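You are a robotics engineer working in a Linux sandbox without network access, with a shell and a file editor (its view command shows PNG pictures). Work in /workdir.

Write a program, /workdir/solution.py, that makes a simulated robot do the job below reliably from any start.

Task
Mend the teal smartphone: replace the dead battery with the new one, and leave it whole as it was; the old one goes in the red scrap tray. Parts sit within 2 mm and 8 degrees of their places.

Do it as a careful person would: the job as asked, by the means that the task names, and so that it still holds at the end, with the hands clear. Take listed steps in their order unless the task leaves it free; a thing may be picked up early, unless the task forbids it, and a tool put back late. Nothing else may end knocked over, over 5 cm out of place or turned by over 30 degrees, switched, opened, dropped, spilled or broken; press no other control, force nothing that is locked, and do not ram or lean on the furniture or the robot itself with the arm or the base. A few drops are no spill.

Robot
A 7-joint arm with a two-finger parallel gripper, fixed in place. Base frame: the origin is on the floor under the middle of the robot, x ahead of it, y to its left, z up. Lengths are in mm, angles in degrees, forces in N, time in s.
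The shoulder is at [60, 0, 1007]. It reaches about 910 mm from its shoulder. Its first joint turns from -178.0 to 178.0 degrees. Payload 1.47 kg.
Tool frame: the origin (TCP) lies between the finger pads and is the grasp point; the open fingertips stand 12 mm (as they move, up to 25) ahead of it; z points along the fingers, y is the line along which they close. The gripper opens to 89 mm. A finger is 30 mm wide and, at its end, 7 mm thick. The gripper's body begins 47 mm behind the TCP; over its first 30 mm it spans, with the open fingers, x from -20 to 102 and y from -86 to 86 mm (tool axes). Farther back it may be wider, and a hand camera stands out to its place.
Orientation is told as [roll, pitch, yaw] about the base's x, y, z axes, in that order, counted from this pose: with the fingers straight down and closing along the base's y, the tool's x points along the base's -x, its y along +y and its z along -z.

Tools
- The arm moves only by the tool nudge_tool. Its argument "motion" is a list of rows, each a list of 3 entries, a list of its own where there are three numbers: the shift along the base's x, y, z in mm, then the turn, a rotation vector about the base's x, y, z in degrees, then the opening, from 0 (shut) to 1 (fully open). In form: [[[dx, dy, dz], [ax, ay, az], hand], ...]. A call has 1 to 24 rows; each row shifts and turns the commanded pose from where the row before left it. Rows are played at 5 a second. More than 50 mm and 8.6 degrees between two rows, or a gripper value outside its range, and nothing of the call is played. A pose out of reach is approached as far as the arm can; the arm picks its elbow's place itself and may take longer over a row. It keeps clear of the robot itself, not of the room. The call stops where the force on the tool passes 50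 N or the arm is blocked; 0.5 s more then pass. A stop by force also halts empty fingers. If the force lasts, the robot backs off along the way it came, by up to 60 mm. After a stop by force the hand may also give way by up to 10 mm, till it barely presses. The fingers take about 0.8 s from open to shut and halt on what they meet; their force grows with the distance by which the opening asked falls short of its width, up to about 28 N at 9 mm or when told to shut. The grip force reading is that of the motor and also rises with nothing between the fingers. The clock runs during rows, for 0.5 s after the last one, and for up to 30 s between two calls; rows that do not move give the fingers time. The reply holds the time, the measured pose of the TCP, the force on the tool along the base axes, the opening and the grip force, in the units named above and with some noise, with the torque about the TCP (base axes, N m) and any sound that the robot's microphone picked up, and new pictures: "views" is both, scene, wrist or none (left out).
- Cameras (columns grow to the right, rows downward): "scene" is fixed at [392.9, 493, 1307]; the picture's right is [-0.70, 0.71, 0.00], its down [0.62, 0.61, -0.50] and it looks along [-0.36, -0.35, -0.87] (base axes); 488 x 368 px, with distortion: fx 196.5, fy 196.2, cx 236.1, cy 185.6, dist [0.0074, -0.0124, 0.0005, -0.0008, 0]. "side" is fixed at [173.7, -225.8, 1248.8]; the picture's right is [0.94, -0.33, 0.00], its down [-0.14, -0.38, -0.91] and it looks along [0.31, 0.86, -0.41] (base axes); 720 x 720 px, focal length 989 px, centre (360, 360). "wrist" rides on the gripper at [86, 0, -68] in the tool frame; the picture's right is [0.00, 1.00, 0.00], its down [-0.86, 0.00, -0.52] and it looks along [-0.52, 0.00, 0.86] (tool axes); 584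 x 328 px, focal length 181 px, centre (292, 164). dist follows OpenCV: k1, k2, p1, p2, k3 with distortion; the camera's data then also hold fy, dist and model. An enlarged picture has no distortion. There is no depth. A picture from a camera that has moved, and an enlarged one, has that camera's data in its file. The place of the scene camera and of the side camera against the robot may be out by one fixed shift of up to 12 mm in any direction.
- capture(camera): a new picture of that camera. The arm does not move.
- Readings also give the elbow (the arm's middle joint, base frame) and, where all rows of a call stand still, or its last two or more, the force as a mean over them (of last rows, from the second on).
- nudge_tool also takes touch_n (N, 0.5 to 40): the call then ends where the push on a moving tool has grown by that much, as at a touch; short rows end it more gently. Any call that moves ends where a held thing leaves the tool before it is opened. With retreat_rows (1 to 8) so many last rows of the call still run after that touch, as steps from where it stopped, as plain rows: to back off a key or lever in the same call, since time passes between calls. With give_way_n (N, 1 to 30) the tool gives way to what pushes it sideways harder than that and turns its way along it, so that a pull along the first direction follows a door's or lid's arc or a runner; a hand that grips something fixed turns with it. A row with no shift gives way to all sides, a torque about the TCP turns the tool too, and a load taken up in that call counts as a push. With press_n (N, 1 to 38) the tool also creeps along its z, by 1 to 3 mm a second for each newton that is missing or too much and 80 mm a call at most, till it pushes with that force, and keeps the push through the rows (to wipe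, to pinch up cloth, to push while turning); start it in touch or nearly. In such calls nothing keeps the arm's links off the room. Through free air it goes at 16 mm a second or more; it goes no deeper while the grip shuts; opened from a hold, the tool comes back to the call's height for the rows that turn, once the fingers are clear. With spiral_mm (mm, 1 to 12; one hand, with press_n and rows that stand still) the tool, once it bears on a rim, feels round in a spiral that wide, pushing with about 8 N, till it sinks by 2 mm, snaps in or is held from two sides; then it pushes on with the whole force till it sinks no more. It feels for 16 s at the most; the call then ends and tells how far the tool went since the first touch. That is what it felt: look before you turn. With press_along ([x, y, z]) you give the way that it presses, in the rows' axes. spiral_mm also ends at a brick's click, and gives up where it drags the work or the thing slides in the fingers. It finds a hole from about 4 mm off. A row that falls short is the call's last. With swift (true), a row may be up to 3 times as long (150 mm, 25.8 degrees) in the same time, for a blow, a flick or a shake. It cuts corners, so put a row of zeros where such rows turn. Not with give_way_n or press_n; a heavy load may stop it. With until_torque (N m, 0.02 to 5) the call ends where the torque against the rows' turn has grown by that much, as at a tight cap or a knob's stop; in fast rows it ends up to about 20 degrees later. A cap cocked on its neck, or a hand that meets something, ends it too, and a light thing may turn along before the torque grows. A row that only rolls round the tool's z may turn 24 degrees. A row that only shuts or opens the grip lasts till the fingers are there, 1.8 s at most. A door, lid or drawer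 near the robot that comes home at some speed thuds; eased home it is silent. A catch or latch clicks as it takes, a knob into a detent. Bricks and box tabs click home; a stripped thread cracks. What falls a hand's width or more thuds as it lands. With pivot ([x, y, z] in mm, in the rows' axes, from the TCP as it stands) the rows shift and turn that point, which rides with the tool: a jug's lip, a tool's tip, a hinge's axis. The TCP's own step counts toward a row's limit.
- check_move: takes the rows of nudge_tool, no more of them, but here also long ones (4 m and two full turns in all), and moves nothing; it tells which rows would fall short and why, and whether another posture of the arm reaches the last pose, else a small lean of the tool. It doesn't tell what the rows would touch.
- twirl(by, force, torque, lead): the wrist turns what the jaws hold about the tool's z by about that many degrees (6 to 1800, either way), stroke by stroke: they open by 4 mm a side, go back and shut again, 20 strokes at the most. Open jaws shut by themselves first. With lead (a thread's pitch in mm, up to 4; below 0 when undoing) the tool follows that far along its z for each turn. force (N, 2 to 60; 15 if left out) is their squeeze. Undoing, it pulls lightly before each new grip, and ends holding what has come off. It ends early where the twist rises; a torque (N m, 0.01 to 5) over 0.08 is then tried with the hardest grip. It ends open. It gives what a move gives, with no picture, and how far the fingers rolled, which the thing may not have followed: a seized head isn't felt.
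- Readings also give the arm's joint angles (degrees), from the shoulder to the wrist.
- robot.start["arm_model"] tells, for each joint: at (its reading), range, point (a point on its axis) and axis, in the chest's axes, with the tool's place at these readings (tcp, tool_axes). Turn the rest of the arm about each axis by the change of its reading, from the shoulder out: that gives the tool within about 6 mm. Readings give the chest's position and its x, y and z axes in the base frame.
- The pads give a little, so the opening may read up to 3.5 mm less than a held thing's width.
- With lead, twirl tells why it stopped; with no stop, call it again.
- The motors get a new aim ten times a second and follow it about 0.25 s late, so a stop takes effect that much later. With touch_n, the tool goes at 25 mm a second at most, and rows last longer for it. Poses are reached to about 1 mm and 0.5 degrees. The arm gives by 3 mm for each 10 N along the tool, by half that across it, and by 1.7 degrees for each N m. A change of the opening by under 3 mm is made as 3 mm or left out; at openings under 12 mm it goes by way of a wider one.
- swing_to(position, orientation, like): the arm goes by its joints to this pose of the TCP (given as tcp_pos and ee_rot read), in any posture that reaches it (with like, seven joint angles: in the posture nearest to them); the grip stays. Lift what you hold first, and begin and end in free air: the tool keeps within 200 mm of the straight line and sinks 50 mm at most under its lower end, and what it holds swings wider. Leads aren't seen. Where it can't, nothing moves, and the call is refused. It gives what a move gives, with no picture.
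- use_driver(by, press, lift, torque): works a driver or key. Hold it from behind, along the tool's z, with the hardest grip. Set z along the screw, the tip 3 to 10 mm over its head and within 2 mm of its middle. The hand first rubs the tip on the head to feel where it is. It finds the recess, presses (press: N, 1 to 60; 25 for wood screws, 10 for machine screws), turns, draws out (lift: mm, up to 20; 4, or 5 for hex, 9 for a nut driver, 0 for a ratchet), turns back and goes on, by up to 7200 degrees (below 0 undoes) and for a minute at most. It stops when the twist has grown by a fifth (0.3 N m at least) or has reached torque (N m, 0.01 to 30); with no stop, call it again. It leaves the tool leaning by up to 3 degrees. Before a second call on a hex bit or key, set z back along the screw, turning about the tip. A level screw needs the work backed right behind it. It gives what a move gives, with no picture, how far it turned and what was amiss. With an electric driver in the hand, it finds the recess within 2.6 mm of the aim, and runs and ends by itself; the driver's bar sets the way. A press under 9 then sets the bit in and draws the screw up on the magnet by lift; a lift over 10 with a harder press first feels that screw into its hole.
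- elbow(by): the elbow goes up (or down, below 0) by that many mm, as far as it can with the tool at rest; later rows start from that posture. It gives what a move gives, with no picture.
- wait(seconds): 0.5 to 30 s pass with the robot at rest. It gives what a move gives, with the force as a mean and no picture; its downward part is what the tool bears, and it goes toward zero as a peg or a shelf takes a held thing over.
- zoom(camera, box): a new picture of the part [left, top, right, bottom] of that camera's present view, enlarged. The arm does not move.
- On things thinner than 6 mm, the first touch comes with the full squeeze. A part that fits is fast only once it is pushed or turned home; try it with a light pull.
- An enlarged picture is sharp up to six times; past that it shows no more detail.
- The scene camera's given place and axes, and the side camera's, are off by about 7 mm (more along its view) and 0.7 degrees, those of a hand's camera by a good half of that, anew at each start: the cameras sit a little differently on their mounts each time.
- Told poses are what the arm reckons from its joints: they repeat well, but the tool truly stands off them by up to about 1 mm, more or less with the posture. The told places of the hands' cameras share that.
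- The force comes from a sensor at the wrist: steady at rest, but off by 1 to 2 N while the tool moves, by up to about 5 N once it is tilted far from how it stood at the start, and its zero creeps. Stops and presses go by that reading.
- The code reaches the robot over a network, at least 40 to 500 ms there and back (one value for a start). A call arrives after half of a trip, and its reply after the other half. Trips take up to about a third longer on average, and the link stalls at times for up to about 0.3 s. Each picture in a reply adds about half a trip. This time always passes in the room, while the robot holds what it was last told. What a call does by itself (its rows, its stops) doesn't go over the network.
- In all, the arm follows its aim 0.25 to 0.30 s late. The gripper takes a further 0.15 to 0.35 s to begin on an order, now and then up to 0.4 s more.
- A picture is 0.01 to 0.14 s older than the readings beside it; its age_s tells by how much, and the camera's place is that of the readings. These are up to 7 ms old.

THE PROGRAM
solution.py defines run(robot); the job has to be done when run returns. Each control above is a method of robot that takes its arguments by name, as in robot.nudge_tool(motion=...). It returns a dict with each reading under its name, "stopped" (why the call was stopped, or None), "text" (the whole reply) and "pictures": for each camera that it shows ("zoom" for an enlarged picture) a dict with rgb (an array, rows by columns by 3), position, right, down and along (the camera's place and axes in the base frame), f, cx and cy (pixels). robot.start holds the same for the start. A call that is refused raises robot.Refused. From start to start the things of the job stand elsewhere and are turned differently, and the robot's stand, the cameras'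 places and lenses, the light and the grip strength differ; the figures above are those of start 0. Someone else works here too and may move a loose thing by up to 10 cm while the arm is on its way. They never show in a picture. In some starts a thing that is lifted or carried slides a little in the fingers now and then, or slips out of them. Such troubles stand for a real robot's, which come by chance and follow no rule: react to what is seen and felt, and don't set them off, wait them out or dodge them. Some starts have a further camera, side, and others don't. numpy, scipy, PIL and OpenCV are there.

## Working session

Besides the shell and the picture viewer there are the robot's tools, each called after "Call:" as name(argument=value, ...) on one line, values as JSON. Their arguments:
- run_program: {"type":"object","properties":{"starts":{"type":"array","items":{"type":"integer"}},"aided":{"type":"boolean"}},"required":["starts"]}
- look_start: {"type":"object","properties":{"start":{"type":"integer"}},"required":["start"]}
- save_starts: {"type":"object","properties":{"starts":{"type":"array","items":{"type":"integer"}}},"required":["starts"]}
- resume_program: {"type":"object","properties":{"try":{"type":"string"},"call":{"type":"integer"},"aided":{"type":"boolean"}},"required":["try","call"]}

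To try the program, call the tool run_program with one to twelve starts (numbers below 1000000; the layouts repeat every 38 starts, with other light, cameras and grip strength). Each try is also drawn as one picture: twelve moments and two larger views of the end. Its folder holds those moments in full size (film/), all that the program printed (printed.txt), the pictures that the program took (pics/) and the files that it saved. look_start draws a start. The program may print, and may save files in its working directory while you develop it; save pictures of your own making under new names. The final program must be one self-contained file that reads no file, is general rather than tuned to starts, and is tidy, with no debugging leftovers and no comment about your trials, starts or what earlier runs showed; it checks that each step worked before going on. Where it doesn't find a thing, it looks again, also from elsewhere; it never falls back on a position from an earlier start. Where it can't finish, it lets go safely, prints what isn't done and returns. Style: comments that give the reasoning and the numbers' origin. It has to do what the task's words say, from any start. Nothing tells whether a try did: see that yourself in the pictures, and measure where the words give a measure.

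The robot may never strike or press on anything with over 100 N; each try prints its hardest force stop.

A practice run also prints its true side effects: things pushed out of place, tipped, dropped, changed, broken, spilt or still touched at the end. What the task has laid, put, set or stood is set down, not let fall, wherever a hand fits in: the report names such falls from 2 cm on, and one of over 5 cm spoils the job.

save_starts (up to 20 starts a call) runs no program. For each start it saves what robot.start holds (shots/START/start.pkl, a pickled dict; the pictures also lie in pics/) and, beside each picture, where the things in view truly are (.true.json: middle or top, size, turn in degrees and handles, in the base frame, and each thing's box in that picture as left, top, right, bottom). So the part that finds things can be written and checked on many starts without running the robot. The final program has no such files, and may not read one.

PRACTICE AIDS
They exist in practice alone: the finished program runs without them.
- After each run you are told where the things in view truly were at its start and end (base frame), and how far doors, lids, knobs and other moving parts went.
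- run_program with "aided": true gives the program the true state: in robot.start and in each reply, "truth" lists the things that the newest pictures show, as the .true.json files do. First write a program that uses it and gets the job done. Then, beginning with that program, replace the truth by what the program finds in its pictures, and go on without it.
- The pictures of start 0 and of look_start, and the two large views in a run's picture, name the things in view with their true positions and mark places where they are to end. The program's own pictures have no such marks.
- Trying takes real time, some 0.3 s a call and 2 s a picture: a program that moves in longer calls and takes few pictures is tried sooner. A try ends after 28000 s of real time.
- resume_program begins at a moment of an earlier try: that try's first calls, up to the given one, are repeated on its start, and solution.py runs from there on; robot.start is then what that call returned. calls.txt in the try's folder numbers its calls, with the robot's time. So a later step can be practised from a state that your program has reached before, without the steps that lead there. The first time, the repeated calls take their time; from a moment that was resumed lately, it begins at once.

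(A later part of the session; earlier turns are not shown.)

```bash
cd /workdir && cat src/50_job.py
```

```text
# --------------------------------------------------------------------------
# The job.
# --------------------------------------------------------------------------

HOVER = 50              # TCP over the phone's top when empty: leaned fingers clear it by 20 mm
HIGH = 140              # from there the camera sees half the mat, and the hand has room to swing
CARRY = 5               # a carried part's underside over the phone's top: 44 mm over the mat
BACK = 30               # parts are put no farther back than this, to keep the hand off the leaflet
SEARCH_RADIUS = 330     # around the phone: out to the mat's corners
MAP_RADIUS = 280        # of the map around the phone; the mat is 510 mm wide
MAP_CELL = 2            # finer than the fingers' play
TRIES = 8               # for each step; a fallen part may take several to lie right again

# Hand poses (see Job.beside) that show the whole mat, each past other sides of the things on it.
LOOKOUTS = [(70, 45, HIGH, 0), (170, -30, HIGH, 0), (30, -110, HIGH, 0), (130, 20, HIGH, -90)]

# Where to aim, off the seat's middle, while a part does not go in: by about its play there.
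AIMS = [(0, 0, 0), (0, 0.8, 0), (0, -0.8, 0), (0.8, 0, 0), (-0.8, 0, 0)]


class Job:
    def __init__(self, robot):
        self.robot = robot
        self.arm = Arm(robot)
        self.phone = None       # the phone's frame
        self.tray = None
        self.views = []         # of the last survey
        self.views_before = []  # and of the one before the last pick
        self.green = None       # a map of where the mat was seen bare
        self.off_mat = None     # and of what lies beyond its border
        self.places = {}        # where each part's upper side was last known to be
        self.face_down = set()
        self.hold = None        # how the held part was taken
        self.grip = None        # its pose in the hand
        self.failed = []        # hand poses at which taking it has not worked

    @property
    def top(self):
        return self.phone[2, 3]

    @property
    def mat(self):
        return self.top - PHONE_HEIGHT

    def seat(self, part):
        return self.phone @ pose(part.seat)

    def gate(self, part):
        return self.seat(part) @ level(*part.gate)

    def beside(self, x, y, z, yaw=0):
        """A pose in the phone's frame, with x counted toward the robot."""
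        side = np.sign(apply(inv(self.phone), self.arm.shoulder)[0])
        return self.phone @ level((side * x, y, z), yaw)

    # ---- Getting to know the bench ----

    def phone_likes(self, view, count):
        """What looks most like the phone, as far out as the arm can work."""
        return search(view, PHONE, self.arm.shoulder, 850, [BENCH + PHONE_HEIGHT], count)

    def spot_phone(self):
        """Looks for the phone from where the hand is. The leaflet's drawings have its colour,
        but no mat around them and not its size, so each candidate's edges are checked."""
        arm = self.arm
        for rough in self.phone_likes(arm.wide_view(), 3):
            view = arm.close_view(apply(rough, COVER.corners(30)))
            heights = rough[2, 3] + np.arange(-60, 61, 20)      # its size tells its height
            guesses = search(view, COVER, rough[:3, 3], 90, heights, 1)[:3]
            T, share = recognise(view, COVER, guesses, (8, 8, 20, 0.5, 0.5, 5))
            if share > 0.6:
                return flat(T)
        return None

    def find_phone(self):
        """Finds the phone, takes the hand there, and balances the camera's colours on the mat."""
        arm = self.arm
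        arm.set_gap(FULL_GAP)
        self.phone = self.spot_phone()
        if self.phone is None:
            # Look again toward what the fixed camera takes for the phone, then to either side.
            scene = self.robot.capture(camera="scene")["pictures"]["scene"]
            hints = self.phone_likes(View(scene, camera_pose(scene)), 1)
            ahead = arm.bearing(hints[0] if hints else arm.hand)
            for bearing in ahead + np.array([0, -15, 15, -35]):
                point = apply(level(arm.shoulder, bearing), (400, 0, 0))
                arm.go(level((*point[:2], arm.hand[2, 3]), yaw_of(arm.hand)))
                self.phone = self.spot_phone()
                if self.phone is not None:
                    break
            else:
                raise Setback("the phone is not to be seen")
        # Come in high, over the phone's lower end and the robot's side, away from the leaflet.
        arm.go(level((*self.beside(80, -40, 0)[:2, 3], arm.hand[2, 3]), yaw_of(arm.hand)))
        # Most of the ring from 100 to 130 mm around the phone is bare mat.
        points = grid(at_height(self.phone, self.mat), 130, 4)
        rgb, seen = self.look_out(0).sample(points)
        ring = seen & (np.linalg.norm(points - points.mean((0, 1)), axis=-1) > 100)
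        greener = rgb[..., 1] / (rgb[..., [0, 2]].mean(-1) + 1)
        mat = ring & (greener > np.median(greener[ring]))
        arm.gains = arm.gains * MAT_RGB / np.median(rgb[mat], axis=0)

    def look_out(self, k):
        """The view from one of the lookouts."""
        self.lift_hand()
        self.arm.go(self.beside(*LOOKOUTS[k]))
        self.arm.untwist()
        return self.arm.wide_view()

    def lift_hand(self):
        """Takes the empty hand up, sets it upright and opens its fingers out of the picture."""
        arm = self.arm
        arm.rise(self.top + HOVER)
        if slope_of(arm.hand) > 5:
            arm.go(flat(arm.hand))
        if arm.gap < FULL_GAP - 3:
            arm.set_gap(FULL_GAP)

    def calibrate(self):
        """The camera sits several mm off its told place. Views of the cover with the hand
        turned and shifted give all of that error but its height; a touch gives the height."""
        arm, hands, seen = self.arm, [], []
        for x, y, yaw in ((0, -45, 0), (0, 0, -45), (0, 0, 45), (25, 0, 0), (0, 0, 0)):
            arm.go(self.beside(x, y, HOVER + 15, yaw))
            view = arm.close_view(apply(self.phone, COVER.corners(14)))
            heights = self.top + np.array([-10, 0, 10])
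            guesses = search(view, COVER, self.phone[:3, 3], 25, heights, 1)
            T, share = recognise(view, COVER, guesses[:2], (8, 8, 15, 1, 1, 5))
            if share > 0.65:
                hands.append(arm.hand)
                seen.append(inv(view.pose) @ fit(view, COVER.edges, T, ANYHOW, 1)[0])
        if len(seen) < 4:
            raise Setback("the cover is not to be made out from close by")
        top = self.touch(self.phone, 25)
        scatter = np.array([0.2, 0.2, 0.3, 0.12, 0.25, 0.2])    # of one fit, in mm and degrees

        def misfit(x):
            """How far each view disagrees with a camera and a phone pose, and how far the
            camera is turned against the half degree that its mount allows."""
            camera, phone = arm.camera @ pose(x[:3], x[3:6]), level((*x[6:8], top), x[8])
            errors = [numbers(inv(phone) @ hand @ camera @ T) for hand, T in zip(hands, seen)]
            return np.r_[np.ravel(errors / scatter), x[3:6] / 0.5]

        x = least_squares(misfit, np.r_[np.zeros(6), self.phone[:2, 3], yaw_of(self.phone)]).x
        if abs(misfit(x)).max() > 15:       # 3 mm or 3 degrees: a fit has taken the wrong edges
            raise Setback("the views of the cover disagree")
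        arm.camera, self.phone = arm.camera @ pose(x[:3], x[3:6]), level((*x[6:8], top), x[8])
        self.places = {part: self.seat(part) for part in (COVER, COIL, BRACKET, DEAD_BATTERY)}

    def touch(self, T, doubt):
        """The height of the surface at a frame's origin, felt with the shut fingers. It may
        be off by the doubt; the last 3 mm above where it should be are gone more slowly."""
        arm, reach = self.arm, finger_reach(0)
        arm.go(at_height(T, max(T[2, 3] + reach + doubt, self.top + HOVER - 10)))
        arm.set_gap(0)
        arm.zero_force()
        if not (arm.feel(shifted(T, (reach + 3) * UP), 2.5)
                or arm.feel(shifted(T, (reach - doubt) * UP), 1.5)):
            raise Setback("there is nothing to be felt where the part should be")
        return arm.hand[2, 3] - reach

    # ---- Finding things ----

    def hover(self, part, T, away_from=(0, 0, 0)):
        """Takes the hand over a part as for the usual hold; turned or nearer where that is out
        of reach, too close to the leaflet, or has the camera where it is not wanted."""
        arm, hold = self.arm, usual_hold(part)
        if abs(arm.joints[2]) > 35:         # the elbow has wandered; it is put right up there
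            self.look_out(0)
        self.lift_hand()
        inward = apply(spin(arm.bearing(T)), (-1, 0, 0))
        for nearer, turn in product(range(0, 200, 20), (0, -90, 90, 180)):
            hand = shifted(flat(T) @ spin(turn) @ hold.hand, nearer * inward)
            hand = at_height(hand, self.top + HOVER)
            # At this height, eyes 60 mm apart see a part from sides some 20 degrees apart.
            apart = math.dist((hand @ arm.camera)[:3, 3], away_from) > 60
            if apart and self.clash(hand, hold.width, self.green) == 0:
                arm.go(hand)
                return
        raise Setback("the hand cannot get over it")

    def measure(self, part, look, guess):
        """A part's exact pose near a close guess, seen with the arm as it is to take it. The
        short reach keeps to the right edges, the long one copes with 2 mm and 8 degrees."""
        self.hover(part, guess)
        view = self.arm.close_view(apply(guess, part.corners(14)))
        return best(fit(view, look.edges, guess, RESTING, reach) for reach in (1.5, 4))

    def merit(self, part, seen):
        """What speaks for a sighting. Edges that only the part's other side has count as half
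        found. Slanted poses have more freedom to fit by chance; large turns are less likely."""
        known = len(seen.look.edges) / max(len(look.edges) for look in part.looks)
        last = self.places.get(part, seen.pose)
        turned = abs(wrap(yaw_of(seen.pose) - yaw_of(last), seen.look.period))
        handicap = 0.05 * (seen.spread == ANYHOW) + turned / 3000       # enough to break a tie
        return known * seen.share + (1 - known) / 2 - handicap

    def sight(self, part, guess):
        """Makes out a part near a guess, however it lies, from two sides. None if not there."""
        merit = partial(self.merit, part)

        def look(radius):
            view = self.arm.close_view(apply(guess, part.corners(radius)))
            found = sightings(view, part, guess[:3, 3], radius, self.mat)
            return view, [seen for seen in found if self.may_lie_at(part, seen.pose)]

        for _ in range(3):          # until it is near the middle of the picture
            self.hover(part, guess)
            first, found = look(45)
            aim, guess = guess, max(found, key=merit).pose if found else guess
            if math.dist(aim[:2, 3], guess[:2, 3]) < 25:
                break
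        self.hover(part, guess, away_from=first.eye)
        second, more = look(25 if found else 45)        # glare may have hidden it from one side
        pairs = chain(zip(found, repeat(second)), zip(more, repeat(first)))
        return max((borne_out(seen, other) for seen, other in pairs), key=merit, default=None)

    def may_lie_at(self, part, T):
        """Rules out the leaflet's drawings, and what is out of reach, under the mat's level or
        in the air. The clamps' jaws and the bench's white edge look like the bracket."""
        middle = T[:3, 3]
        x, y, _ = apply(inv(self.phone), middle)
        on_clamp = abs(x) < 12 and 55 < abs(y) < 85
        if part is BRACKET and (on_clamp or self.off_mat[self.cell(middle)]):
            return False
        around = grid(flat(T), max(part.size) / 2 + 5, 4).reshape(-1, 3)
        highest = self.ground(around, CLUTTER).max() + 12       # another part adds 8 mm at most
        return (self.mat < middle[2] and apply(T, part.corners())[:, 2].min() < highest
                and y < LEAFLET + 20 and self.arm.distance(middle) < FARTHEST)

    def changes(self, part):
        """The three places of about a part's size that have changed most since the last pick.
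        Only at a thing's true height do all lookouts agree on it, so the votes are squared."""
        layers = np.array([self.map_points() + z * UP for z in range(4, 45, 8)])
        votes = np.mean([[differs(before, now, points) for points in layers]
                         for before, now in zip(self.views_before, self.views)], axis=0)
        blur = math.sqrt(part.size[0] * part.size[1]) / 3 / MAP_CELL
        score = ndimage.gaussian_filter(votes ** 2 * ~self.off_mat, (0, blur, blur))
        for _ in range(3):
            point = layers[np.unravel_index(score.argmax(), score.shape)]
            yield level(point, yaw_of(self.phone))
            score[np.linalg.norm((layers - point)[..., :2], axis=-1) < max(part.size) / 2] = 0

    def candidates(self, part):
        """Places to try: where it last was, where something has changed, then whatever looks
        like it from where the hand is and from each lookout."""
        views = (self.look_out(k) for k in range(len(LOOKOUTS)))
        if part in self.places:
            yield self.places[part]
            views = chain([self.arm.wide_view()], views)
            if self.views_before:
                yield from (T for T in self.changes(part) if self.may_lie_at(part, T))
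        heights = self.mat + part.size[2] + np.array([0, 16, 32])       # mat to open phone
        for view in views:
            for look in part.looks:
                found = search(view, look, self.phone[:3, 3], SEARCH_RADIUS, heights, 4)
                yield from [T for T in found if self.may_lie_at(part, T)][:4]

    def hunt(self, part):
        """The first clear sighting of a part; failing that, the best of all."""
        tried, found = [], []
        for guess in self.candidates(part):
            if all(math.dist(guess[:2, 3], T[:2, 3]) > 15 for T in tried):
                tried.append(guess)
                if seen := self.sight(part, guess):
                    if seen.share > 0.68:
                        return seen
                    found.append(seen)
        if best(found)[1] < 0.52:
            raise Setback("it is not to be seen")
        return best(found)

    def locate(self, part):
        """Finds a part: with one look if it is as it was left, or else by a hunt."""
        last, share = self.places.get(part), 0
        if last is not None and part not in self.arm.fallen:
            T, share = self.measure(part, part.looks[part in self.face_down], last)
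        if share < 0.65:
            T, _, look, *_ = self.hunt(part)
            # A part that looks the same both ways round is taken to have turned the lesser way.
            if last is not None and abs(wrap(yaw_of(T) - yaw_of(last))) > look.period / 2:
                T = T @ spin(180)
< truncated lines 283-429 >
...wrap(heading - yaw_of(near))) / 3
            found += zip(cost[fits], points[fits] + h * UP, repeat(heading))
        return (level(point, heading) for _, point, heading in sorted(found, key=lambda f: f[0]))

    def free_spot(self, part, near, holds):
        """A place to lay a part, near a pose and with room for these holds. The margin
        around it is cut where room is short; in the end the least cramped place has to do."""
        rooms = [ndimage.distance_transform_edt(free) * MAP_CELL for free in self.open_mat(part)]
        cramped = []
        for margin in (20, 12, 6, 3, 0):
            for_part, for_fingers = (room > margin for room in rooms)
            for spot in self.spots(part, near, holds, for_part):
                clash = sum(self.clash(spot @ hold.hand, hold.width, for_fingers) for hold in holds)
                if clash == 0:
                    return spot
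                if margin == 0 and clash < math.inf:
                    cramped.append((spot, -clash))
        if not cramped:
            raise Setback("there is no free place on the mat")
        return best(cramped)[0]

    # ---- Handling ----

    def straddle(self, part, hold, goal):
        """Brings the open fingers down on either side of a part."""
        arm, gap = self.arm, hold.width + 2 * FINGER_PLAY
        out = unit(UP - goal[2, 0] * goal[:3, 0])       # upward, but with each finger in its plane
        start = shifted(goal, (arm.hand - goal)[2, 3] / out[2] * out)
        arm.set_gap(gap)
        if hold.cost:                   # a large turn is made high up, with the hand upright
            arm.go(flat(arm.hand))
            arm.go(at_height(flat(start), self.top + HIGH))
            arm.untwist()
            arm.go(flat(start))
        arm.go(start)
        above = shifted(goal, (part.depth + 3) * out)
        if arm.feel(above, 5):
            raise Setback("something is in the fingers' way")
        arm.settle(above, (0.45, 0.45, 1))      # in the phone the fingers have about 1 mm to spare
        if hold.cost:
            # The height of a fallen part is less sure, so the fingers feel for the floor. They
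            # come back by what they lengthen as they close.
            longer = finger_reach(hold.width) - finger_reach(gap)
            arm.feel(shifted(goal, -(longer + 3) * out), 1.5)
            arm.move(shifted(arm.hand, (longer + 0.6) * out))
        elif not arm.feel(goal, 2) or arm.hand[2, 3] < goal[2, 3] + 1:
            arm.settle(goal, (1, 1, 0.4))
        if arm.hand[2, 3] > goal[2, 3] + part.depth - 1.5:      # less than 1.5 mm to hold it by
            raise Setback("the fingers do not get down beside it")

    def pinch(self, part, hold):
        """Closes the fingers on a part and returns the width that they hold. They stop short
        of it first: a finger caught behind a rib would pull on it with twice the grip force."""
        arm, before = self.arm, self.arm.force
        arm.set_gap(hold.width + 1)
        if np.linalg.norm(arm.force - before) < 12:     # a loose part gives way under far less
            arm.set_gap(0)
            # Taken lengthwise, a battery may have a finger on its tab or beside it.
            for width in (hold.width, hold.width - part.tab * (hold.turn % 180 > 0)):
                # A hold that reads narrow is on an edge only; it has to do if no better one is had.
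                if arm.fits(width) and (arm.gap > width - 1 or len(self.failed) > 2):
                    return width
        arm.set_gap(max(arm.gap, hold.width) + 2 * FINGER_PLAY)
        raise Setback("the fingers do not close on it")

    def take(self, part):
        """Picks up a part that has just been located."""
        arm, T, hold = self.arm, self.places[part], self.choose_hold(part)
        self.failed.append(T @ hold.hand)
        self.views_before = self.views
        self.straddle(part, hold, T @ hold.hand)
        width = self.pinch(part, hold)
        T = T @ pose((0, (hold.width - width) / 2, 0))      # the jaws have centred it
        arm.held, arm.width, self.hold, self.grip = part, width, hold, inv(arm.hand) @ T
        # Squeezing frees the clips, so it comes out with no pull to speak of.
        if not arm.move(shifted(arm.hand, 9 * UP), 3, rest=0, touch_n=20):
            arm.set_gap(hold.width + 2 * FINGER_PLAY)
            raise Setback("it does not come away")
        self.failed = []
        arm.fallen.discard(part)
        if self.on_mat(part, T):        # where it lay, and its shadow of 4 mm, is free now
            w, l, _ = part.size
            self.green |= self.area(T @ pose((0, part.tab / 2, 0)), w + 8, l + part.tab + 8)

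    def carry(self, part, T):
        """Takes the held part over a place, no higher than it takes to pass over the phone."""
        arm, goal = self.arm, T @ inv(self.grip)
        way = [goal]
        if self.hold.cost and abs(wrap(yaw_of(goal) - yaw_of(arm.hand))) > 25:
            way = [flat(arm.hand), flat(goal), goal]        # a leaned hand would sweep wide
        body = np.vstack([apply(self.grip, part.corners()), hand_points(arm.width)])
        z = self.top + CARRY - min((body @ hand[2, :3]).min() for hand in [arm.hand] + way)
        try:
            arm.rise(z, 20)
            for hand in way:
                arm.go(at_height(hand, z), 25)
        finally:        # if it has fallen, this is where to look first
            self.places[part] = at_height(flat(arm.hand @ self.grip), self.mat + part.size[2])

    def release(self):
        """Opens the fingers and lifts them clear of the part, which is 8 mm high at most."""
        self.arm.set_gap(self.arm.width + 2 * FINGER_PLAY)
        self.arm.go(shifted(self.arm.hand, 12 * UP), 6)

    def set_down(self, part, T):
        """Lowers the held part until it touches, and lets go. If that is early, the place is
        taken, unless the part has swung in the fingers and hangs lower than it is thought to."""
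        arm = self.arm
        self.carry(part, T)
        sure = self.hold.cost == 0 and self.see_grip(part)
        goal = T @ inv(self.grip)
        slow = shifted(goal, (3.5 if sure else 10) * UP)        # the soonest that it can touch
        if not arm.feel(slow, 5):
            arm.feel(shifted(goal, -4 * UP), 1.5)
        if sure and arm.hand[2, 3] > slow[2, 3]:
            self.green &= np.linalg.norm(self.map_points() - T[:3, 3], axis=-1) > 25
            raise Setback("the place is not free")
        self.release()

    def needs_turning(self, part):
        """Scrap may lie either way up; any other part has to be face up."""
        return part in self.face_down and part is not DEAD_BATTERY

    def put_aside(self, part):
        """Lays the held part on a free place, turning it face up if it was taken for that."""
        arm, tipping = self.arm, self.hold.cost < 0
        at_release = tipped(part, self.hold) if tipping else np.eye(4)
        to_be_tipped = self.needs_turning(part) and not tipping
        then = tipping_holds(part)[0] if to_be_tipped else usual_hold(part)
        here = arm.hand @ self.grip
        leaving = self.hold.cost == 0 and math.dist(here[:3, 3], self.seat(part)[:3, 3]) < 25
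        spot = self.free_spot(part, self.gate(part) if leaving else here,
                              [Hold(at_release @ self.hold.hand, arm.width), then])
        if leaving:
            self.carry(part, self.gate(part))
        self.set_down(part, spot @ at_release)
        self.places[part] = spot
        if self.hold.cost:              # it has to be seen afresh which side is up
            arm.fallen.add(part)
        if not self.on_mat(part, self.locate(part)):
            raise Setback("it does not lie flat on the mat")

    def fetch(self, part):
        """Gets a part that has just been located into the usual hold, face up. One that
        lies too awkwardly for that is first laid out afresh."""
        for _ in range(4):          # free it, turn it over, take it, and one to spare
            self.take(part)
            if self.hold.cost == 0 and not self.needs_turning(part):
                return
            self.put_aside(part)
        raise Setback("it cannot be got into the usual hold")

    # ---- The steps. Each begins with empty fingers, from whatever a setback has left. ----

    def park(self, part):
        """Lays a part on the mat, unless it lies there already with room for the usual hold."""
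        self.survey()
        if not self.on_mat(part, self.locate(part)) or self.choose_hold(part).cost:
            self.take(part)
            self.put_aside(part)

    def in_tray(self, part):
        """Whether all of a part is inside the tray and under its rim, as both are seen now."""
        if not (self.survey() or self.see_tray(self.look_out(3))):
            raise Setback("the tray is not to be seen")
        corners = apply(self.locate(part), part.corners())
        return self.outside_tray(corners).max() < 0 and corners[:, 2].max() < self.tray[2, 3] - 5

    def tray_spot(self, part):
        """The held part in the tray's middle: square to it and across the phone, which keeps
        the camera off the leaflet, or else turned to where the hand has most room."""
        yaw = yaw_of(self.phone) - 90 + wrap(yaw_of(self.tray) - yaw_of(self.phone), 90)
        middle = level((*self.tray[:2, 3], self.mat + TRAY_FLOOR + part.size[2]), yaw)
        turns = sorted(range(-180, 180, 15), key=abs)
        spots = [middle @ spin(turn) @ pose((0, -part.tab / 2, 0)) for turn in turns]
        hold = self.hold
        return min(spots, key=lambda T: self.clash(T @ hold.hand, hold.width, self.green))

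    def scrap(self, part):
        """Lays a part in the tray, unless it is there already."""
        if self.in_tray(part):
            return
        self.fetch(part)
        for _ in range(4):          # the tray may be moved while the hand is on its way
            aim = self.tray[:2, 3]
            self.carry(part, self.tray_spot(part))
            if self.see_tray(self.arm.wide_view()) and math.dist(self.tray[:2, 3], aim) < 10:
                break
        else:
            raise Setback("the tray is not under the hand")
        spot = self.tray_spot(part)
        self.set_down(part, spot)
        self.places[part] = spot
        if not self.in_tray(part):
            raise Setback("it is not in the tray")

    def install(self, part):
        """Takes a part from wherever it is and fits it into the phone."""
        self.survey()
        self.locate(part)
        self.fetch(part)
        self.carry(part, self.gate(part))
        if not any(self.insert(part, aim) for aim in AIMS):
            raise Setback("it does not go down into its seat")
        self.places[part] = self.seat(part)
        self.release()
        self.check_seat(part)

    def insert(self, part, aim):
        """Lowers the held part into its seat and pushes it home; False if it stays high."""
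        arm = self.arm
        # Right over its seat the cover would hide the board.
        self.carry(part, self.seat(part) @ pose((0, -42 if part is COVER else 0, 0)))
        seat = self.see_board() @ pose(part.seat)
        if part is COVER:
            self.carry(part, seat)
        if not self.see_grip(part):
            raise Setback("it is not to be made out in the fingers")
        # The fingertips have 1.2 mm to the floor; a swing of 4 degrees takes 1 mm of that.
        off = self.hold.hand @ self.grip
        if abs(off[1, 3]) > part.room or off[2, 3] > 1 or np.linalg.norm(turn_of(off)) > 4:
            raise Setback("it sits askew in the fingers")
        goal = seat @ pose(aim) @ inv(self.grip)
        above = shifted(goal, (part.size[2] + 1.5) * UP)
        arm.feel(above, 3)
        arm.settle(above, (0.3, 0.3, 1))        # well within the fit's play
        arm.zero_force()
        arm.feel(shifted(goal, 1.5 * UP), 1)
        return self.press_home(part, goal[2, 3])

    def press_home(self, part, z):
        """Pushes on a part that is home with the TCP at that height. Before its clips catch,
        it stands up to 1.6 mm high; if it is well above that, it is on a rim and is not forced."""
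        highest = z + (2.6 if part.snap else 1.2)
        height = self.arm.push(part.snap or SLIDING_FORCE, z - 2, highest)
        return self.arm.snapped or height < highest

    def check_seat(self, part):
        """Sees that the part is in its place, to twice its play, and feels that it is all the
        way down, to half the height at which it would rest on its clips."""
        T = self.locate(part)
        seat = self.seat(part) if part is COVER else self.see_board() @ pose(part.seat)
        off = inv(seat) @ T
        if np.linalg.norm(off[:2, 3]) > 1.6 or abs(wrap(yaw_of(off), part.period)) > 3:
            raise Setback("it is not in its seat")
        limit = self.seat(part)[2, 3] + 0.8
        if self.touch(seat, 5) > limit:
            self.press_home(part, seat[2, 3] + finger_reach(0))
            if self.touch(seat, 5) > limit:
                raise Setback("it stands proud of its seat")

    def persist(self, what, step, *parts):
        """Does a step, trying again after a setback. False if no try works."""
        for _ in range(TRIES):
            try:
                if self.arm.held:
                    self.put_aside(self.arm.held)
                step(*parts)
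                print("Done:", what)
                return True
            except (Setback, self.robot.Refused) as setback:
                print(f"Setback ({what}): {setback}")
        return False

    def stand_clear(self):
        """Takes the hand up, away from everything."""
        if self.phone is not None:
            self.arm.rise(self.top + HIGH)

    def let_go(self):
        """The last resort for a part that cannot be put aside: it is lowered where it is."""
        self.arm.feel(shifted(self.arm.hand, -80 * UP), 2)
        self.arm.set_gap(FULL_GAP)
        self.stand_clear()


def run(robot):
    job = Job(robot)
    # The leaflet's order.
    steps = [
        ("find the phone", job.find_phone),
        ("calibrate the hand camera", job.calibrate),
        ("take off the cover", job.park, COVER),
        ("take out the coil plate", job.park, COIL),
        ("take out the connector bracket", job.park, BRACKET),
        ("put the dead battery in the scrap tray", job.scrap, DEAD_BATTERY),
        ("fit the new battery", job.install, NEW_BATTERY),
        ("refit the connector bracket", job.install, BRACKET),
        ("refit the coil plate", job.install, COIL),
        ("refit the cover", job.install, COVER),
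        ("see that the dead battery is still in the tray", job.scrap, DEAD_BATTERY),
    ]
    for k, step in enumerate(steps):
        if not job.persist(*step):
            print("Not done:", "; ".join(what for what, *_ in steps[k:]))
            break
    if not job.persist("stand clear", job.stand_clear) and job.arm.held:
        with suppress(Setback, robot.Refused):
            job.let_go()
```

```bash
cd /workdir && cat src/10_geom.py src/20_parts.py src/30_vision.py
```

```text
"""Replaces the battery of the teal smartphone.

The leaflet's order: cover, coil plate and connector bracket come off and are laid on the
mat; the dead battery goes to the scrap tray; the new one goes in; the three parts go back.

The fits leave under a millimetre, so all work is done by the hand camera, calibrated on
the phone itself, and by touch. A part and its seat are measured with that same camera just
before they are joined, which cancels most of its error. Every step ends with a check, and
starts afresh from what it sees if a part has slipped or been moved.
"""

import math
from contextlib import suppress
from dataclasses import dataclass, replace
from functools import cached_property, lru_cache, partial
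from itertools import chain, product, repeat
from typing import NamedTuple

import cv2
import numpy as np
from scipy import ndimage, signal
from scipy.optimize import least_squares
from scipy.spatial.transform import Rotation

# --------------------------------------------------------------------------
# Frames. A pose is a 4 x 4 matrix in mm; angles are in degrees.
# --------------------------------------------------------------------------

UP = np.array([0.0, 0.0, 1.0])


def pose(shift=(0, 0, 0), turn=(0, 0, 0)):
    """The pose with this origin and this rotation vector."""
    T = np.eye(4)
    T[:3, :3] = Rotation.from_rotvec(np.asarray(turn, float), degrees=True).as_matrix()
    T[:3, 3] = shift
    return T


def level(point, yaw):
    return pose(point, (0, 0, yaw))


def spin(yaw):
    return level((0, 0, 0), yaw)


def inv(T):
    return np.linalg.inv(T)


def apply(T, points):
    return np.asarray(points, float) @ T[:3, :3].T + T[:3, 3]


def turn_of(T):
    return Rotation.from_matrix(T[:3, :3]).as_rotvec(degrees=True)


def numbers(T):
    return np.r_[T[:3, 3], turn_of(T)]


def yaw_of(T):
    return math.degrees(math.atan2(T[1, 0], T[0, 0]))


def slope_of(T):
    return math.degrees(math.acos(np.clip(T[2, 2], -1, 1)))


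def flat(T):
    return level(T[:3, 3], yaw_of(T))


def shifted(T, by):
    return pose(by) @ T


def at_height(T, z):
    return shifted(T, (z - T[2, 3]) * UP)


def wrap(angle, period=360.0):
    return (angle + period / 2) % period - period / 2


def unit(v):
    return v / np.linalg.norm(v, axis=-1, keepdims=True)


# --------------------------------------------------------------------------
# The things of the job. Each has its origin in the middle of its top face, y
# toward the phone's camera end, z up. All sizes were measured on the parts, in
# close pictures from several sides and by touch.
# --------------------------------------------------------------------------

MAT_RGB = np.array([100.0, 130.0, 108.0])   # pictures are balanced so that the mat reads this

# For finding things roughly: hue and its tolerance, range of saturation, least brightness.
# Glare adds white, which lowers the saturation but keeps the hue.
COLOURS = {
    "mat": (137, 25, 0.10, 0.40, 0),
    "teal": (183, 18, 0.17, 1, 0),
    "blue": (222, 16, 0.25, 1, 0),
    "orange": (25, 9, 0.30, 1, 0),
    "red": (2, 11, 0.35, 1, 0),
    "grey": (0, 180, 0, 0.14, 0),
    "steel": (0, 180, 0, 0.16, 78),     # the dark grey plastics mostly read less
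    "tinted": (70, 90, 0.13, 0.42, 55),     # steel that mirrors the red tray or the green mat
}

# For finding edges exactly: mixes of R, G and B that are higher inside a shape than outside.
COOL = (-1, 0, 1)           # teal or blue against anything else
WARM = (1, -0.5, -0.5)      # red against anything else
METAL = (1, -1, 0.3)        # any grey against green; the mat reads 0 in light and shade alike
GREEN = (-1, 1, 0)
DARK = (-0.6, -0.4, 0)
AMBER = (0.3, 0.7, -1)      # orange, against the red tray too
RED = (1, -0.3, 0)          # red, white or copper (even in glare) against dark grey or blue
LIGHT = (0.5, 0.5, 0.5)     # plain brightness


def rectangle(centre, width, length, mix, wall=0.0, fillet=0.0, corner=1.5):
    """Edge points on a level rectangle, each as x, y, z, outward x and y, height of the
    wall under it, radius of its fillet, colour mix. Corners are left out. The number of
    points grows with the root of a side's length, so that short edges keep their say."""
    rows = []
    for nx, ny in ((-1, 0), (1, 0), (0, 1), (0, -1)):
        half = (length if nx else width) / 2 - corner
        for s in np.linspace(-half, half, round(3 * math.sqrt(half))):
            point = np.add(centre, (nx * width / 2 + s * ny, ny * length / 2 + s * nx, 0))
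            rows.append([*point, nx, ny, wall, fillet, *mix])
    return np.array(rows)


def circle(centre, radius, mix):
    """Edge points on a level circle, in the same form."""
    angles = np.linspace(0, 2 * np.pi, round(9 * math.sqrt(radius)), endpoint=False)
    return np.array([[*np.add(centre, (radius * c, radius * s, 0)), c, s, 0, 0, *mix]
                     for c, s in zip(np.cos(angles), np.sin(angles))])


@dataclass(eq=False)
class Thing:
    """A thing's size and look, and how it is handled. The weights of its patches are such
    that the right colours score about 1 and any one plain colour about 0."""

    name: str
    size: tuple                 # width (the jaws take it across this), length, height
    outline: np.ndarray         # edges that show whichever side is up
    patches: list               # colour, x, y, width, length, weight: its rough look from above
    marks: tuple = ()           # edges that show only with its face up
    guises: tuple = ()          # the fields that differ when it lies face down, or otherwise
    period: int = 360           # it looks the same when turned by this
    tab: float = 0              # how far a tab stands out at its end
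    seat: tuple = (0, 0, 0)     # its origin in the phone's frame
    gate: tuple = ((0, 0, 0), 0)    # shift and yaw from its seat by which it leaves and comes back
    depth: float = 0            # fingertips go this far below its top, 1.2 mm short of the floor
    lean: float = 0             # of the hand, about the jaws' line
    room: float = 0             # how far along it the fingers may sit off the middle in the phone
    snap: float = 0             # the most it is pushed to make its clips catch; 0: it has none

    @property
    def edges(self):
        return np.vstack([self.outline, *self.marks])

    @cached_property
    def looks(self):
        """The thing face up, face down (its back is then taken for its top), and so on."""
        return self, *(replace(self, **guise) for guise in self.guises)

    def corners(self, margin=0.0):
        """Of the box around it, tab included."""
        w, l, h = self.size
        return np.array(list(product((-w / 2 - margin, w / 2 + margin),
                                     (-l / 2 - margin, l / 2 + self.tab + margin), (0, -h))))


def plain(colour, width, length):
    """Patches for a rectangle of one colour with none of that colour around it."""
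    whole = (width + 20) * (length + 20)
    weight = 1 / (1 - width * length / whole)
    return [(colour, 0, 0, width, length, weight),
            (colour, 0, 0, width + 20, length + 20, -weight)]


def battery_tab(side):
    """The orange tab as seen from the battery's face (1) or its back (-1)."""
    edges = rectangle((5.95 * side, 35.6, min(side, 0)), 10, 13.2, AMBER, corner=1)
    return edges[edges[:, 4] > -1]          # its near end runs into the cell


def bracket_back():
    """The bracket from below: a thin plate with a foot at each end. The steps from foot to
    plate are all that tells this side from the other, so they count twice."""
    plate = rectangle((0, 0, -3.3), 28, 11.95, METAL, corner=1)
    feet = np.vstack([rectangle((x, 0, 0), 4, 11.95, METAL, corner=1) for x in (-15.85, 15.85)])
    steps = feet[:, 0] * feet[:, 3] < 0
    feet[steps, 7:] = LIGHT
    return np.vstack([plate[plate[:, 4] != 0], feet, feet[steps]])


def bracket_aslant():
    """Leaning on the phone, the bracket mirrors the mat or the tray. It then stands out only
    by its brightness, against the dark fixture along both of its sides."""
    sides = [(colour, 0, y, 30, 14, -0.5) for colour in ("tinted", "red") for y in (-13, 13)]
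    return dict(outline=rectangle((0, 0, 0), 35.7, 11.95, LIGHT, corner=1),
                patches=[("tinted", 0, 0, 36, 12, 1), *sides])


# The phone's frame is that of its seated cover. The cover passes the phone's edge end first:
# should it slip there, it is least likely to roll over. Push fits need up to 30 N.
COVER = Thing(
    "cover", (59, 124, 8),
    rectangle((0, 0, 0), 59, 124, COOL, wall=8, fillet=0.1, corner=10),
    [("teal", 0, 0, 59, 124, 2), ("teal", 0, 0, 85, 150, -1.7),
     ("teal", -15, 47.7, 12, 12, -0.2), ("teal", 15, -47.7, 12, 12, 0.2)],
    marks=(circle((-15.1, 47.66, 0.15), 6.63, METAL), circle((-15.1, 47.66, 0.15), 4.89, DARK),
           circle((-3.06, 47.68, 0), 2.12, METAL)),
    guises=[dict(patches=plain("teal", 59, 124), marks=(), period=180)],
    gate=((0, -140, 0), 0), depth=6.5, room=15, snap=36)

# The closed phone from afar: the cover, with mat around it.
PHONE = replace(COVER, patches=COVER.patches + [("mat", 0, 0, 170, 230, 0.8)])

COIL = Thing(
    "coil plate", (48, 50, 6),
    rectangle((0, 0, 0), 48, 50, DARK, wall=1.2, corner=2),
    [("orange", 0, 0, 34, 34, 1.6), ("orange", 0, 0, 13, 13, -0.5),
     ("orange", 0, 0, 60, 60, -0.9), ("mat", 0, 0, 48, 50, -1)],
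    marks=(circle((0, 0, 0), 20.05, RED), circle((0, 0, 0), 8.84, np.negative(RED))),
    guises=[dict(patches=plain("grey", 48, 50), marks=())],
    period=180, seat=(0, -12.6, -1.9), depth=4.8, room=8)

# Upright fingers (30 mm wide) would stand on the battery and the camera module. Leaned by
# 30 degrees, only a corner of each goes down, into the 6 mm gap between the bracket's ribs.
# It passes the phone's edge broadside, so that it overhangs the edge for the shortest way.
BRACKET = Thing(
    "connector bracket", (36, 12, 4.5),
    rectangle((0, 0, 0), 35.7, 11.95, METAL, corner=1),
    [("steel", 0, 0, 36, 12, 1.5), ("steel", 0, 0, 50, 26, -1.5)],
    guises=[dict(outline=bracket_back()), bracket_aslant()],
    period=180, seat=(0, 26.5, -1.8), gate=((0, 0, 0), -90),
    depth=3.4, lean=30, room=1.2, snap=26)

TAB_ON_FACE, TAB_ON_BACK = (("orange", x, 35.6, 10, 13, 0.3) for x in (6, -6))

DEAD_BATTERY = Thing(
    "dead battery", (42, 58, 4.6),
    rectangle((0, 0, 0), 42, 58, DARK, wall=4.6, fillet=0.75, corner=8),
    [TAB_ON_FACE, ("red", 0, -9.55, 30, 12, 0.7), ("red", 0, 0, 42, 58, -0.5),
     ("grey", 0, 0, 42, 58, 0.45), ("grey", 0, -9.55, 30, 12, -0.3), ("blue", 0, 0, 42, 58, -1)],
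    marks=(battery_tab(1), rectangle((0, -9.55, 0), 30.6, 12.1, RED, corner=1)),
    guises=[dict(patches=[*plain("grey", 42, 58), TAB_ON_BACK, ("blue", 0, 0, 42, 58, -1)],
                 marks=(battery_tab(-1),))],
    tab=13.2, seat=(0, -12.6, -3.6), depth=3.3, room=3.5)

NEW_BATTERY = replace(
    DEAD_BATTERY, name="new battery",
    outline=rectangle((0, 0, 0), 42, 58, COOL, wall=4.6, fillet=0.75, corner=2),
    patches=[TAB_ON_FACE, ("blue", 0, 0, 42, 58, 1.7), ("blue", 0, 0, 62, 78, -1.4)],
    marks=(battery_tab(1), rectangle((0, -15.75, 0), 26.85, 10.8, RED, corner=1)),
    guises=[dict(patches=[*plain("blue", 42, 58), TAB_ON_BACK], marks=(battery_tab(-1),))])

TRAY = Thing(
    "scrap tray", (120, 110, 25),
    rectangle((0, 0, 0), 120, 110, WARM, wall=14, fillet=1, corner=15),
    [("red", 0, 0, 120, 110, 2.3), ("red", 0, 0, 160, 150, -2.3)],
    period=180)

# What stays in the open phone, in the phone's frame: camera module, lens, shield, board edges.
BOARD = np.vstack([
    rectangle((-15, 47.5, -2.1), 13, 13, METAL), circle((-15, 47.5, -1.44), 3.98, DARK),
    rectangle((11.57, 46.96, -4.64), 19, 13, METAL),
    [row for row in rectangle((0, 40, -6.1), 50, 36, GREEN) if row[3]]])

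BENCH = 740                 # a usual bench height; only a first guess for the search
PHONE_HEIGHT = 39           # of the cover's top over the mat, in its fixture
# Width, length and height of the fixture's foot plate, the open phone, and the clamps.
FIXTURE = [(96, 170, 8), (62, 126, 31), (42, 184, 31)]
TRAY_FLOOR = 4              # over the mat
CLUTTER = 10                # the parts and the battery rest are about this high
LEAFLET = 115               # it stands over 20 mm farther back than this y, and leans 7 mm in 10


# --------------------------------------------------------------------------
# Seeing. Colour patches say roughly where a thing is; fitting its edges in an
# enlarged picture then gives its pose to one or two tenths of a millimetre.
#
# A fit's "share" is the part of the edges that it finds in place. The right pose
# gives 0.7 to 1, less where the thing is partly hidden; chance gives up to 0.5.
# --------------------------------------------------------------------------

BLUR = 0.22     # no edge is sharper than this: the parts' own are rounded

# How far a guess may be off: along x, y, z, then about them.
RESTING = (5, 5, 0.15, 0.2, 0.2, 4)     # on a support of known height
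LYING = (5, 5, 4, 0.3, 0.3, 4)          # level, on a support of unknown height
ANYHOW = (6, 6, 8, 10, 10, 6)
HELD = (0.5, 2, 0.7, 1, 0.5, 0.7)       # the jaws centre and square it, but it may slide
BOLTED = (1, 1, 0.3, 0.1, 0.1, 0.25)    # off only by the arm's own error

# A fit makes up for some 15 degrees, so these cover all slants up to 60 degrees.
SLANTS = [apply(spin(way), (slant, 0, 0))
          for slant, step in ((20, 60), (45, 45)) for way in range(0, 360, step)]


def camera_pose(picture):
    T = pose(picture["position"])
    axes = np.column_stack([picture[key] for key in ("right", "down", "along")])
    T[:3, :3] = Rotation.from_matrix(axes).as_matrix()
    return T


class View:
    """A picture with the pose of its camera."""

    def __init__(self, picture, at, gains=np.ones(3)):
        # Clipping after the balance keeps burnt-out white white.
        self.rgb = np.minimum(picture["rgb"] * gains, 255 * gains.min()).astype(np.float32)
        self.pose = at
        self.eye = at[:3, 3]
        self.focal = picture["f"]
        self.centre = np.array([picture["cx"], picture["cy"]])

    def sample(self, points):
        """The colours at a grid of points in space, and which of them are in the picture."""
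        p = apply(inv(self.pose), points)
        q = p[..., :2] / np.maximum(p[..., 2:], 1e-3) * self.focal + self.centre - 0.5
        seen = ((q >= 0) & (q <= np.array(self.rgb.shape[1::-1]) - 1)).all(-1) & (p[..., 2] > 0)
        q = (q * seen[..., None]).astype(np.float32)
        return cv2.remap(self.rgb, q[..., 0], q[..., 1], cv2.INTER_LINEAR), seen

    def colour_maps(self, points):
        """For each of the COLOURS, which of these points have it."""
        rgb, seen = self.sample(points)
        hue, saturation, value = cv2.split(cv2.cvtColor(rgb, cv2.COLOR_RGB2HSV))
        return {name: (seen & (abs(wrap(hue - middle)) <= spread) & (value >= least)
                       & (saturation >= low) & (saturation <= high)).astype(np.float32)
                for name, (middle, spread, low, high, least) in COLOURS.items()}


def differs(before, now, points):
    """Which points of a grid differ between two views from one place, by more than a shift
    of one cell and 15 grey levels (over three times the grain) can explain."""
    (a, in_a), (b, in_b) = before.sample(points), now.sample(points)
    beyond = [np.maximum(p - cv2.dilate(q, None), cv2.erode(q, None) - p)
              for p, q in ((a, b), (b, a))]
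    return (np.max(beyond, axis=(0, 3)) > 15) & in_a & in_b


def grid(T, radius, cell):
    """Points on the square of that half width around a frame's origin, in its plane."""
    s = np.arange(-math.ceil(radius / cell), math.ceil(radius / cell) + 1) * cell
    x, y = np.meshgrid(s, s)
    return apply(T, np.dstack([x, y, 0 * x]))


def stamp(x, y, width, length, yaw, radius, cell):
    """A rectangle with soft borders, turned by yaw about the middle of a small grid."""
    p = grid(level((0, 0, 0), -yaw), radius, cell)
    inside = np.array([width, length]) / 2 - abs(p[..., :2] - (x, y))
    return np.clip(inside / cell + 0.5, 0, 1).prod(-1).astype(np.float32)


def search(view, thing, centre, radius, heights, count, slants=((0, 0, 0),)):
    """The poses near a point, best first, at which the picture has the thing's colours:
    so many for each of these heights and slants."""
    extent = max(math.hypot(abs(x) + w / 2, abs(y) + l / 2) for _, x, y, w, l, _ in thing.patches)
    # Steps of a thirtieth of its length and of 6 degrees leave it within a fit's reach.
    cell, yaws = max(max(thing.size) / 30, radius / 120), np.arange(0, thing.period, 6)
    kernels = {}
    for colour, *shape, weight in thing.patches:
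        # Turned by half a turn, since a convolution turns it back.
        patch = np.array([stamp(*shape, yaw + 180, extent, cell) for yaw in yaws])
        kernels[colour] = kernels.get(colour, 0) + weight * patch / patch.sum((1, 2), keepdims=True)
    found, rim = [], math.ceil(extent / cell)
    for z, slant in product(heights, slants):
        middle = np.array([*centre[:2], z])
        points = grid(pose(middle, slant), radius + extent, cell)
        maps = view.colour_maps(points)
        scores = sum(signal.fftconvolve(maps[colour][None], kernel, "valid", axes=(1, 2))
                     for colour, kernel in kernels.items())
        points = points[rim:-rim, rim:-rim]
        top = scores.max(0) * (np.linalg.norm(points - middle, axis=-1) <= radius)
        for _ in range(count):
            i = np.unravel_index(top.argmax(), top.shape)
            if top[i] > 0.25:               # a quarter of a perfect likeness
                yaw = yaws[scores[:, i[0], i[1]].argmax()]
                found.append((top[i], pose(points[i], slant) @ spin(yaw)))
            top[np.linalg.norm(points - points[i], axis=-1) < extent / 2] = 0
    return [T for _, T in sorted(found, key=lambda f: -f[0])]


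def silhouette(edges, T, eye):
    """Where edges show from the eye: a wall that faces it shows down to its foot. Returns
    points on the outline, the directions across and along it, and how far to trust each
    point: a wall's foot lies in shadow and seems up to 0.4 mm off."""
    out, up = edges[:, 3:5] @ T[:3, :2].T, T[:3, 2]
    wall, fillet = edges[:, 5:6], edges[:, 6:7]
    along = np.cross(up, out)
    p = apply(T, edges[:, :3]) - fillet * (out + up)
    foot = (((eye - p) * out).sum(1, keepdims=True) > fillet) * np.maximum(wall - 2 * fillet, 0)
    p -= foot * up
    across = unit(np.cross(eye - p, along))
    across *= np.sign((across * out).sum(1, keepdims=True))
    return p + fillet * across, across, along, np.where(foot[:, 0] > 1.5, 0.1, 1)


def match(view, points, across, along, mixes, reach, pixel):
    """For each outline point, the offset (mm) and height of the best colour step within reach."""
    ds = max(0.8 * pixel, reach / 10, BLUR) / 2
    s = np.arange(-int(reach / ds) - 5, int(reach / ds) + 6) * ds
    profile, seen = 0, True
    for a in (-0.5, 0, 0.5):
        rgb, inside = view.sample((points + a * along)[:, None] + s[:, None] * across[:, None])
        profile = profile + (rgb * mixes[:, None]).sum(2) / 3
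        seen = seen & inside.all(1)
    # Scaled by sigma * sqrt(2 pi), the derivative's peak is the height of the step.
    drop = -ndimage.gaussian_filter1d(profile, 2, axis=1, order=1) * 5
    inner, at = drop[:, 1:-1], s[1:-1]
    peaks = (inner >= drop[:, :-2]) & (inner > drop[:, 2:]) & (abs(at) <= reach)
    merit = peaks * inner * np.exp(-0.5 * (at / reach) ** 2)
    # A parabola through the peak and its neighbours places it between the samples.
    k, i = merit.argmax(1) + 1, np.arange(len(points))
    before, peak, after = drop[i, k - 1], drop[i, k], drop[i, k + 1]
    between = 0.5 * (before - after) / np.minimum(before - 2 * peak + after, -1e-6)
    return s[k] + ds * np.clip(between, -1, 1), peak * (merit.max(1) > 0) * seen


def fit(view, edges, guess, spread, reach=4.0):
    """The pose near a guess that lays the edges on the picture's, and the share that it
    lays there. spread: how far off the guess may be, along and about its own axes."""
    T, prior = guess, np.array(spread, float) ** -2
    pixel = np.linalg.norm(apply(guess, edges[:, :3]) - view.eye, axis=1).mean() / view.focal
    doubt = max(0.3, pixel)         # of one edge point
    # The reach shrinks to a tenth over six rounds, but not below two pixels.
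    for reach in np.maximum(reach * 0.62 ** np.arange(6), max(0.6, 2 * pixel)):
        points, across, along, trust = silhouette(edges, T, view.eye)
        offset, step = match(view, points, across, along, edges[:, 7:], reach, pixel)
        normal = across @ T[:3, :3]
        J = np.hstack([normal, np.radians(np.cross(apply(inv(T), points), normal))])
        moved, x = numbers(inv(guess) @ T), np.zeros(6)
        for scale in np.maximum(reach / np.arange(1, 5), max(0.12, pixel / 2)):
            # Steps under 4 grey levels are grain. Stray matches lose weight round by round.
            w = trust * np.clip((step - 4) / 10, 0, 1) / (1 + ((offset - J @ x) / scale) ** 2) ** 2
            w /= doubt ** 2
            x = np.linalg.solve(J.T @ (J * w[:, None]) + np.diag(prior),
                                J.T @ (w * offset) - prior * moved)
        T = T @ pose(x[:3], x[3:])
    return T, np.mean((step > 7) & (abs(offset - J @ x) < doubt))


def best(fits):
    """Of (pose, share) pairs, the one with the largest share."""
    return max(fits, key=lambda f: f[1], default=(None, 0))


def recognise(view, thing, guesses, spread):
    """The best fit from these guesses, each in every quarter turn that looks different."""
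    return best(fit(view, thing.edges, T @ spin(turn), spread, 6)
                for T in guesses for turn in range(0, thing.period, 90))


class Sighting(NamedTuple):
    pose: np.ndarray
    share: float
    look: Thing         # the part with its face up or down
    spread: tuple       # the freedom that the fit had
    eye: np.ndarray     # where it was seen from


def sightings(view, part, centre, radius, floor):
    """Fair fits of a part near a point: flat or aslant, on the floor or on something as
    high as the battery rest, the tray or the phone."""
    found, heights = [], floor + np.array([0, 12, 24, 35])
    for look in part.looks:
        flats = search(view, look, centre, radius, heights + part.size[2], 1)[:3]
        # The second, narrow search keeps look-alikes farther out from taking all the places.
        slants = [T for within, count in ((radius, 12), (15, 5))
                  for T in search(view, look, centre, within, heights[1:], 1, SLANTS)[:count]]
        guesses = chain(product(flats, [LYING]), product(flats + slants, [ANYHOW]))
        for (guess, spread), turn in product(guesses, range(0, look.period, 90)):
            T, share = fit(view, look.edges, guess @ spin(turn), spread, 6)
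            found.append(Sighting(T, share, look, spread, view.eye))
    return [seen for seen in found if seen.share > 0.4]


def borne_out(seen, view):
    """A sighting checked in a second view. A look-alike of another size, or a slant taken
    the wrong way, agrees with one view only; a true pose with both, to within 3 or 4 mm."""
    T, share = fit(view, seen.look.edges, seen.pose, seen.spread)
    corners = seen.look.corners()
    apart = np.linalg.norm(apply(seen.pose, corners) - apply(T, corners), axis=1).max()
    # Each view is good to 0.5 mm across its line of sight and to 2.5 mm along it.
    rays = unit(T[:3, 3] - np.array([seen.eye, view.eye]))
    a, b = (np.eye(3) - (1 - (0.5 / 2.5) ** 2) * np.outer(ray, ray) for ray in rays)
    mean = seen.pose @ pose(turn=turn_of(inv(seen.pose) @ T) / 2)
    mean[:3, 3] = np.linalg.solve(a + b, a @ seen.pose[:3, 3] + b @ T[:3, 3])
    agreed = share * math.exp(-(apart / 6) ** 4)
    return seen._replace(pose=mean, share=(seen.share + agreed) / 2)
```

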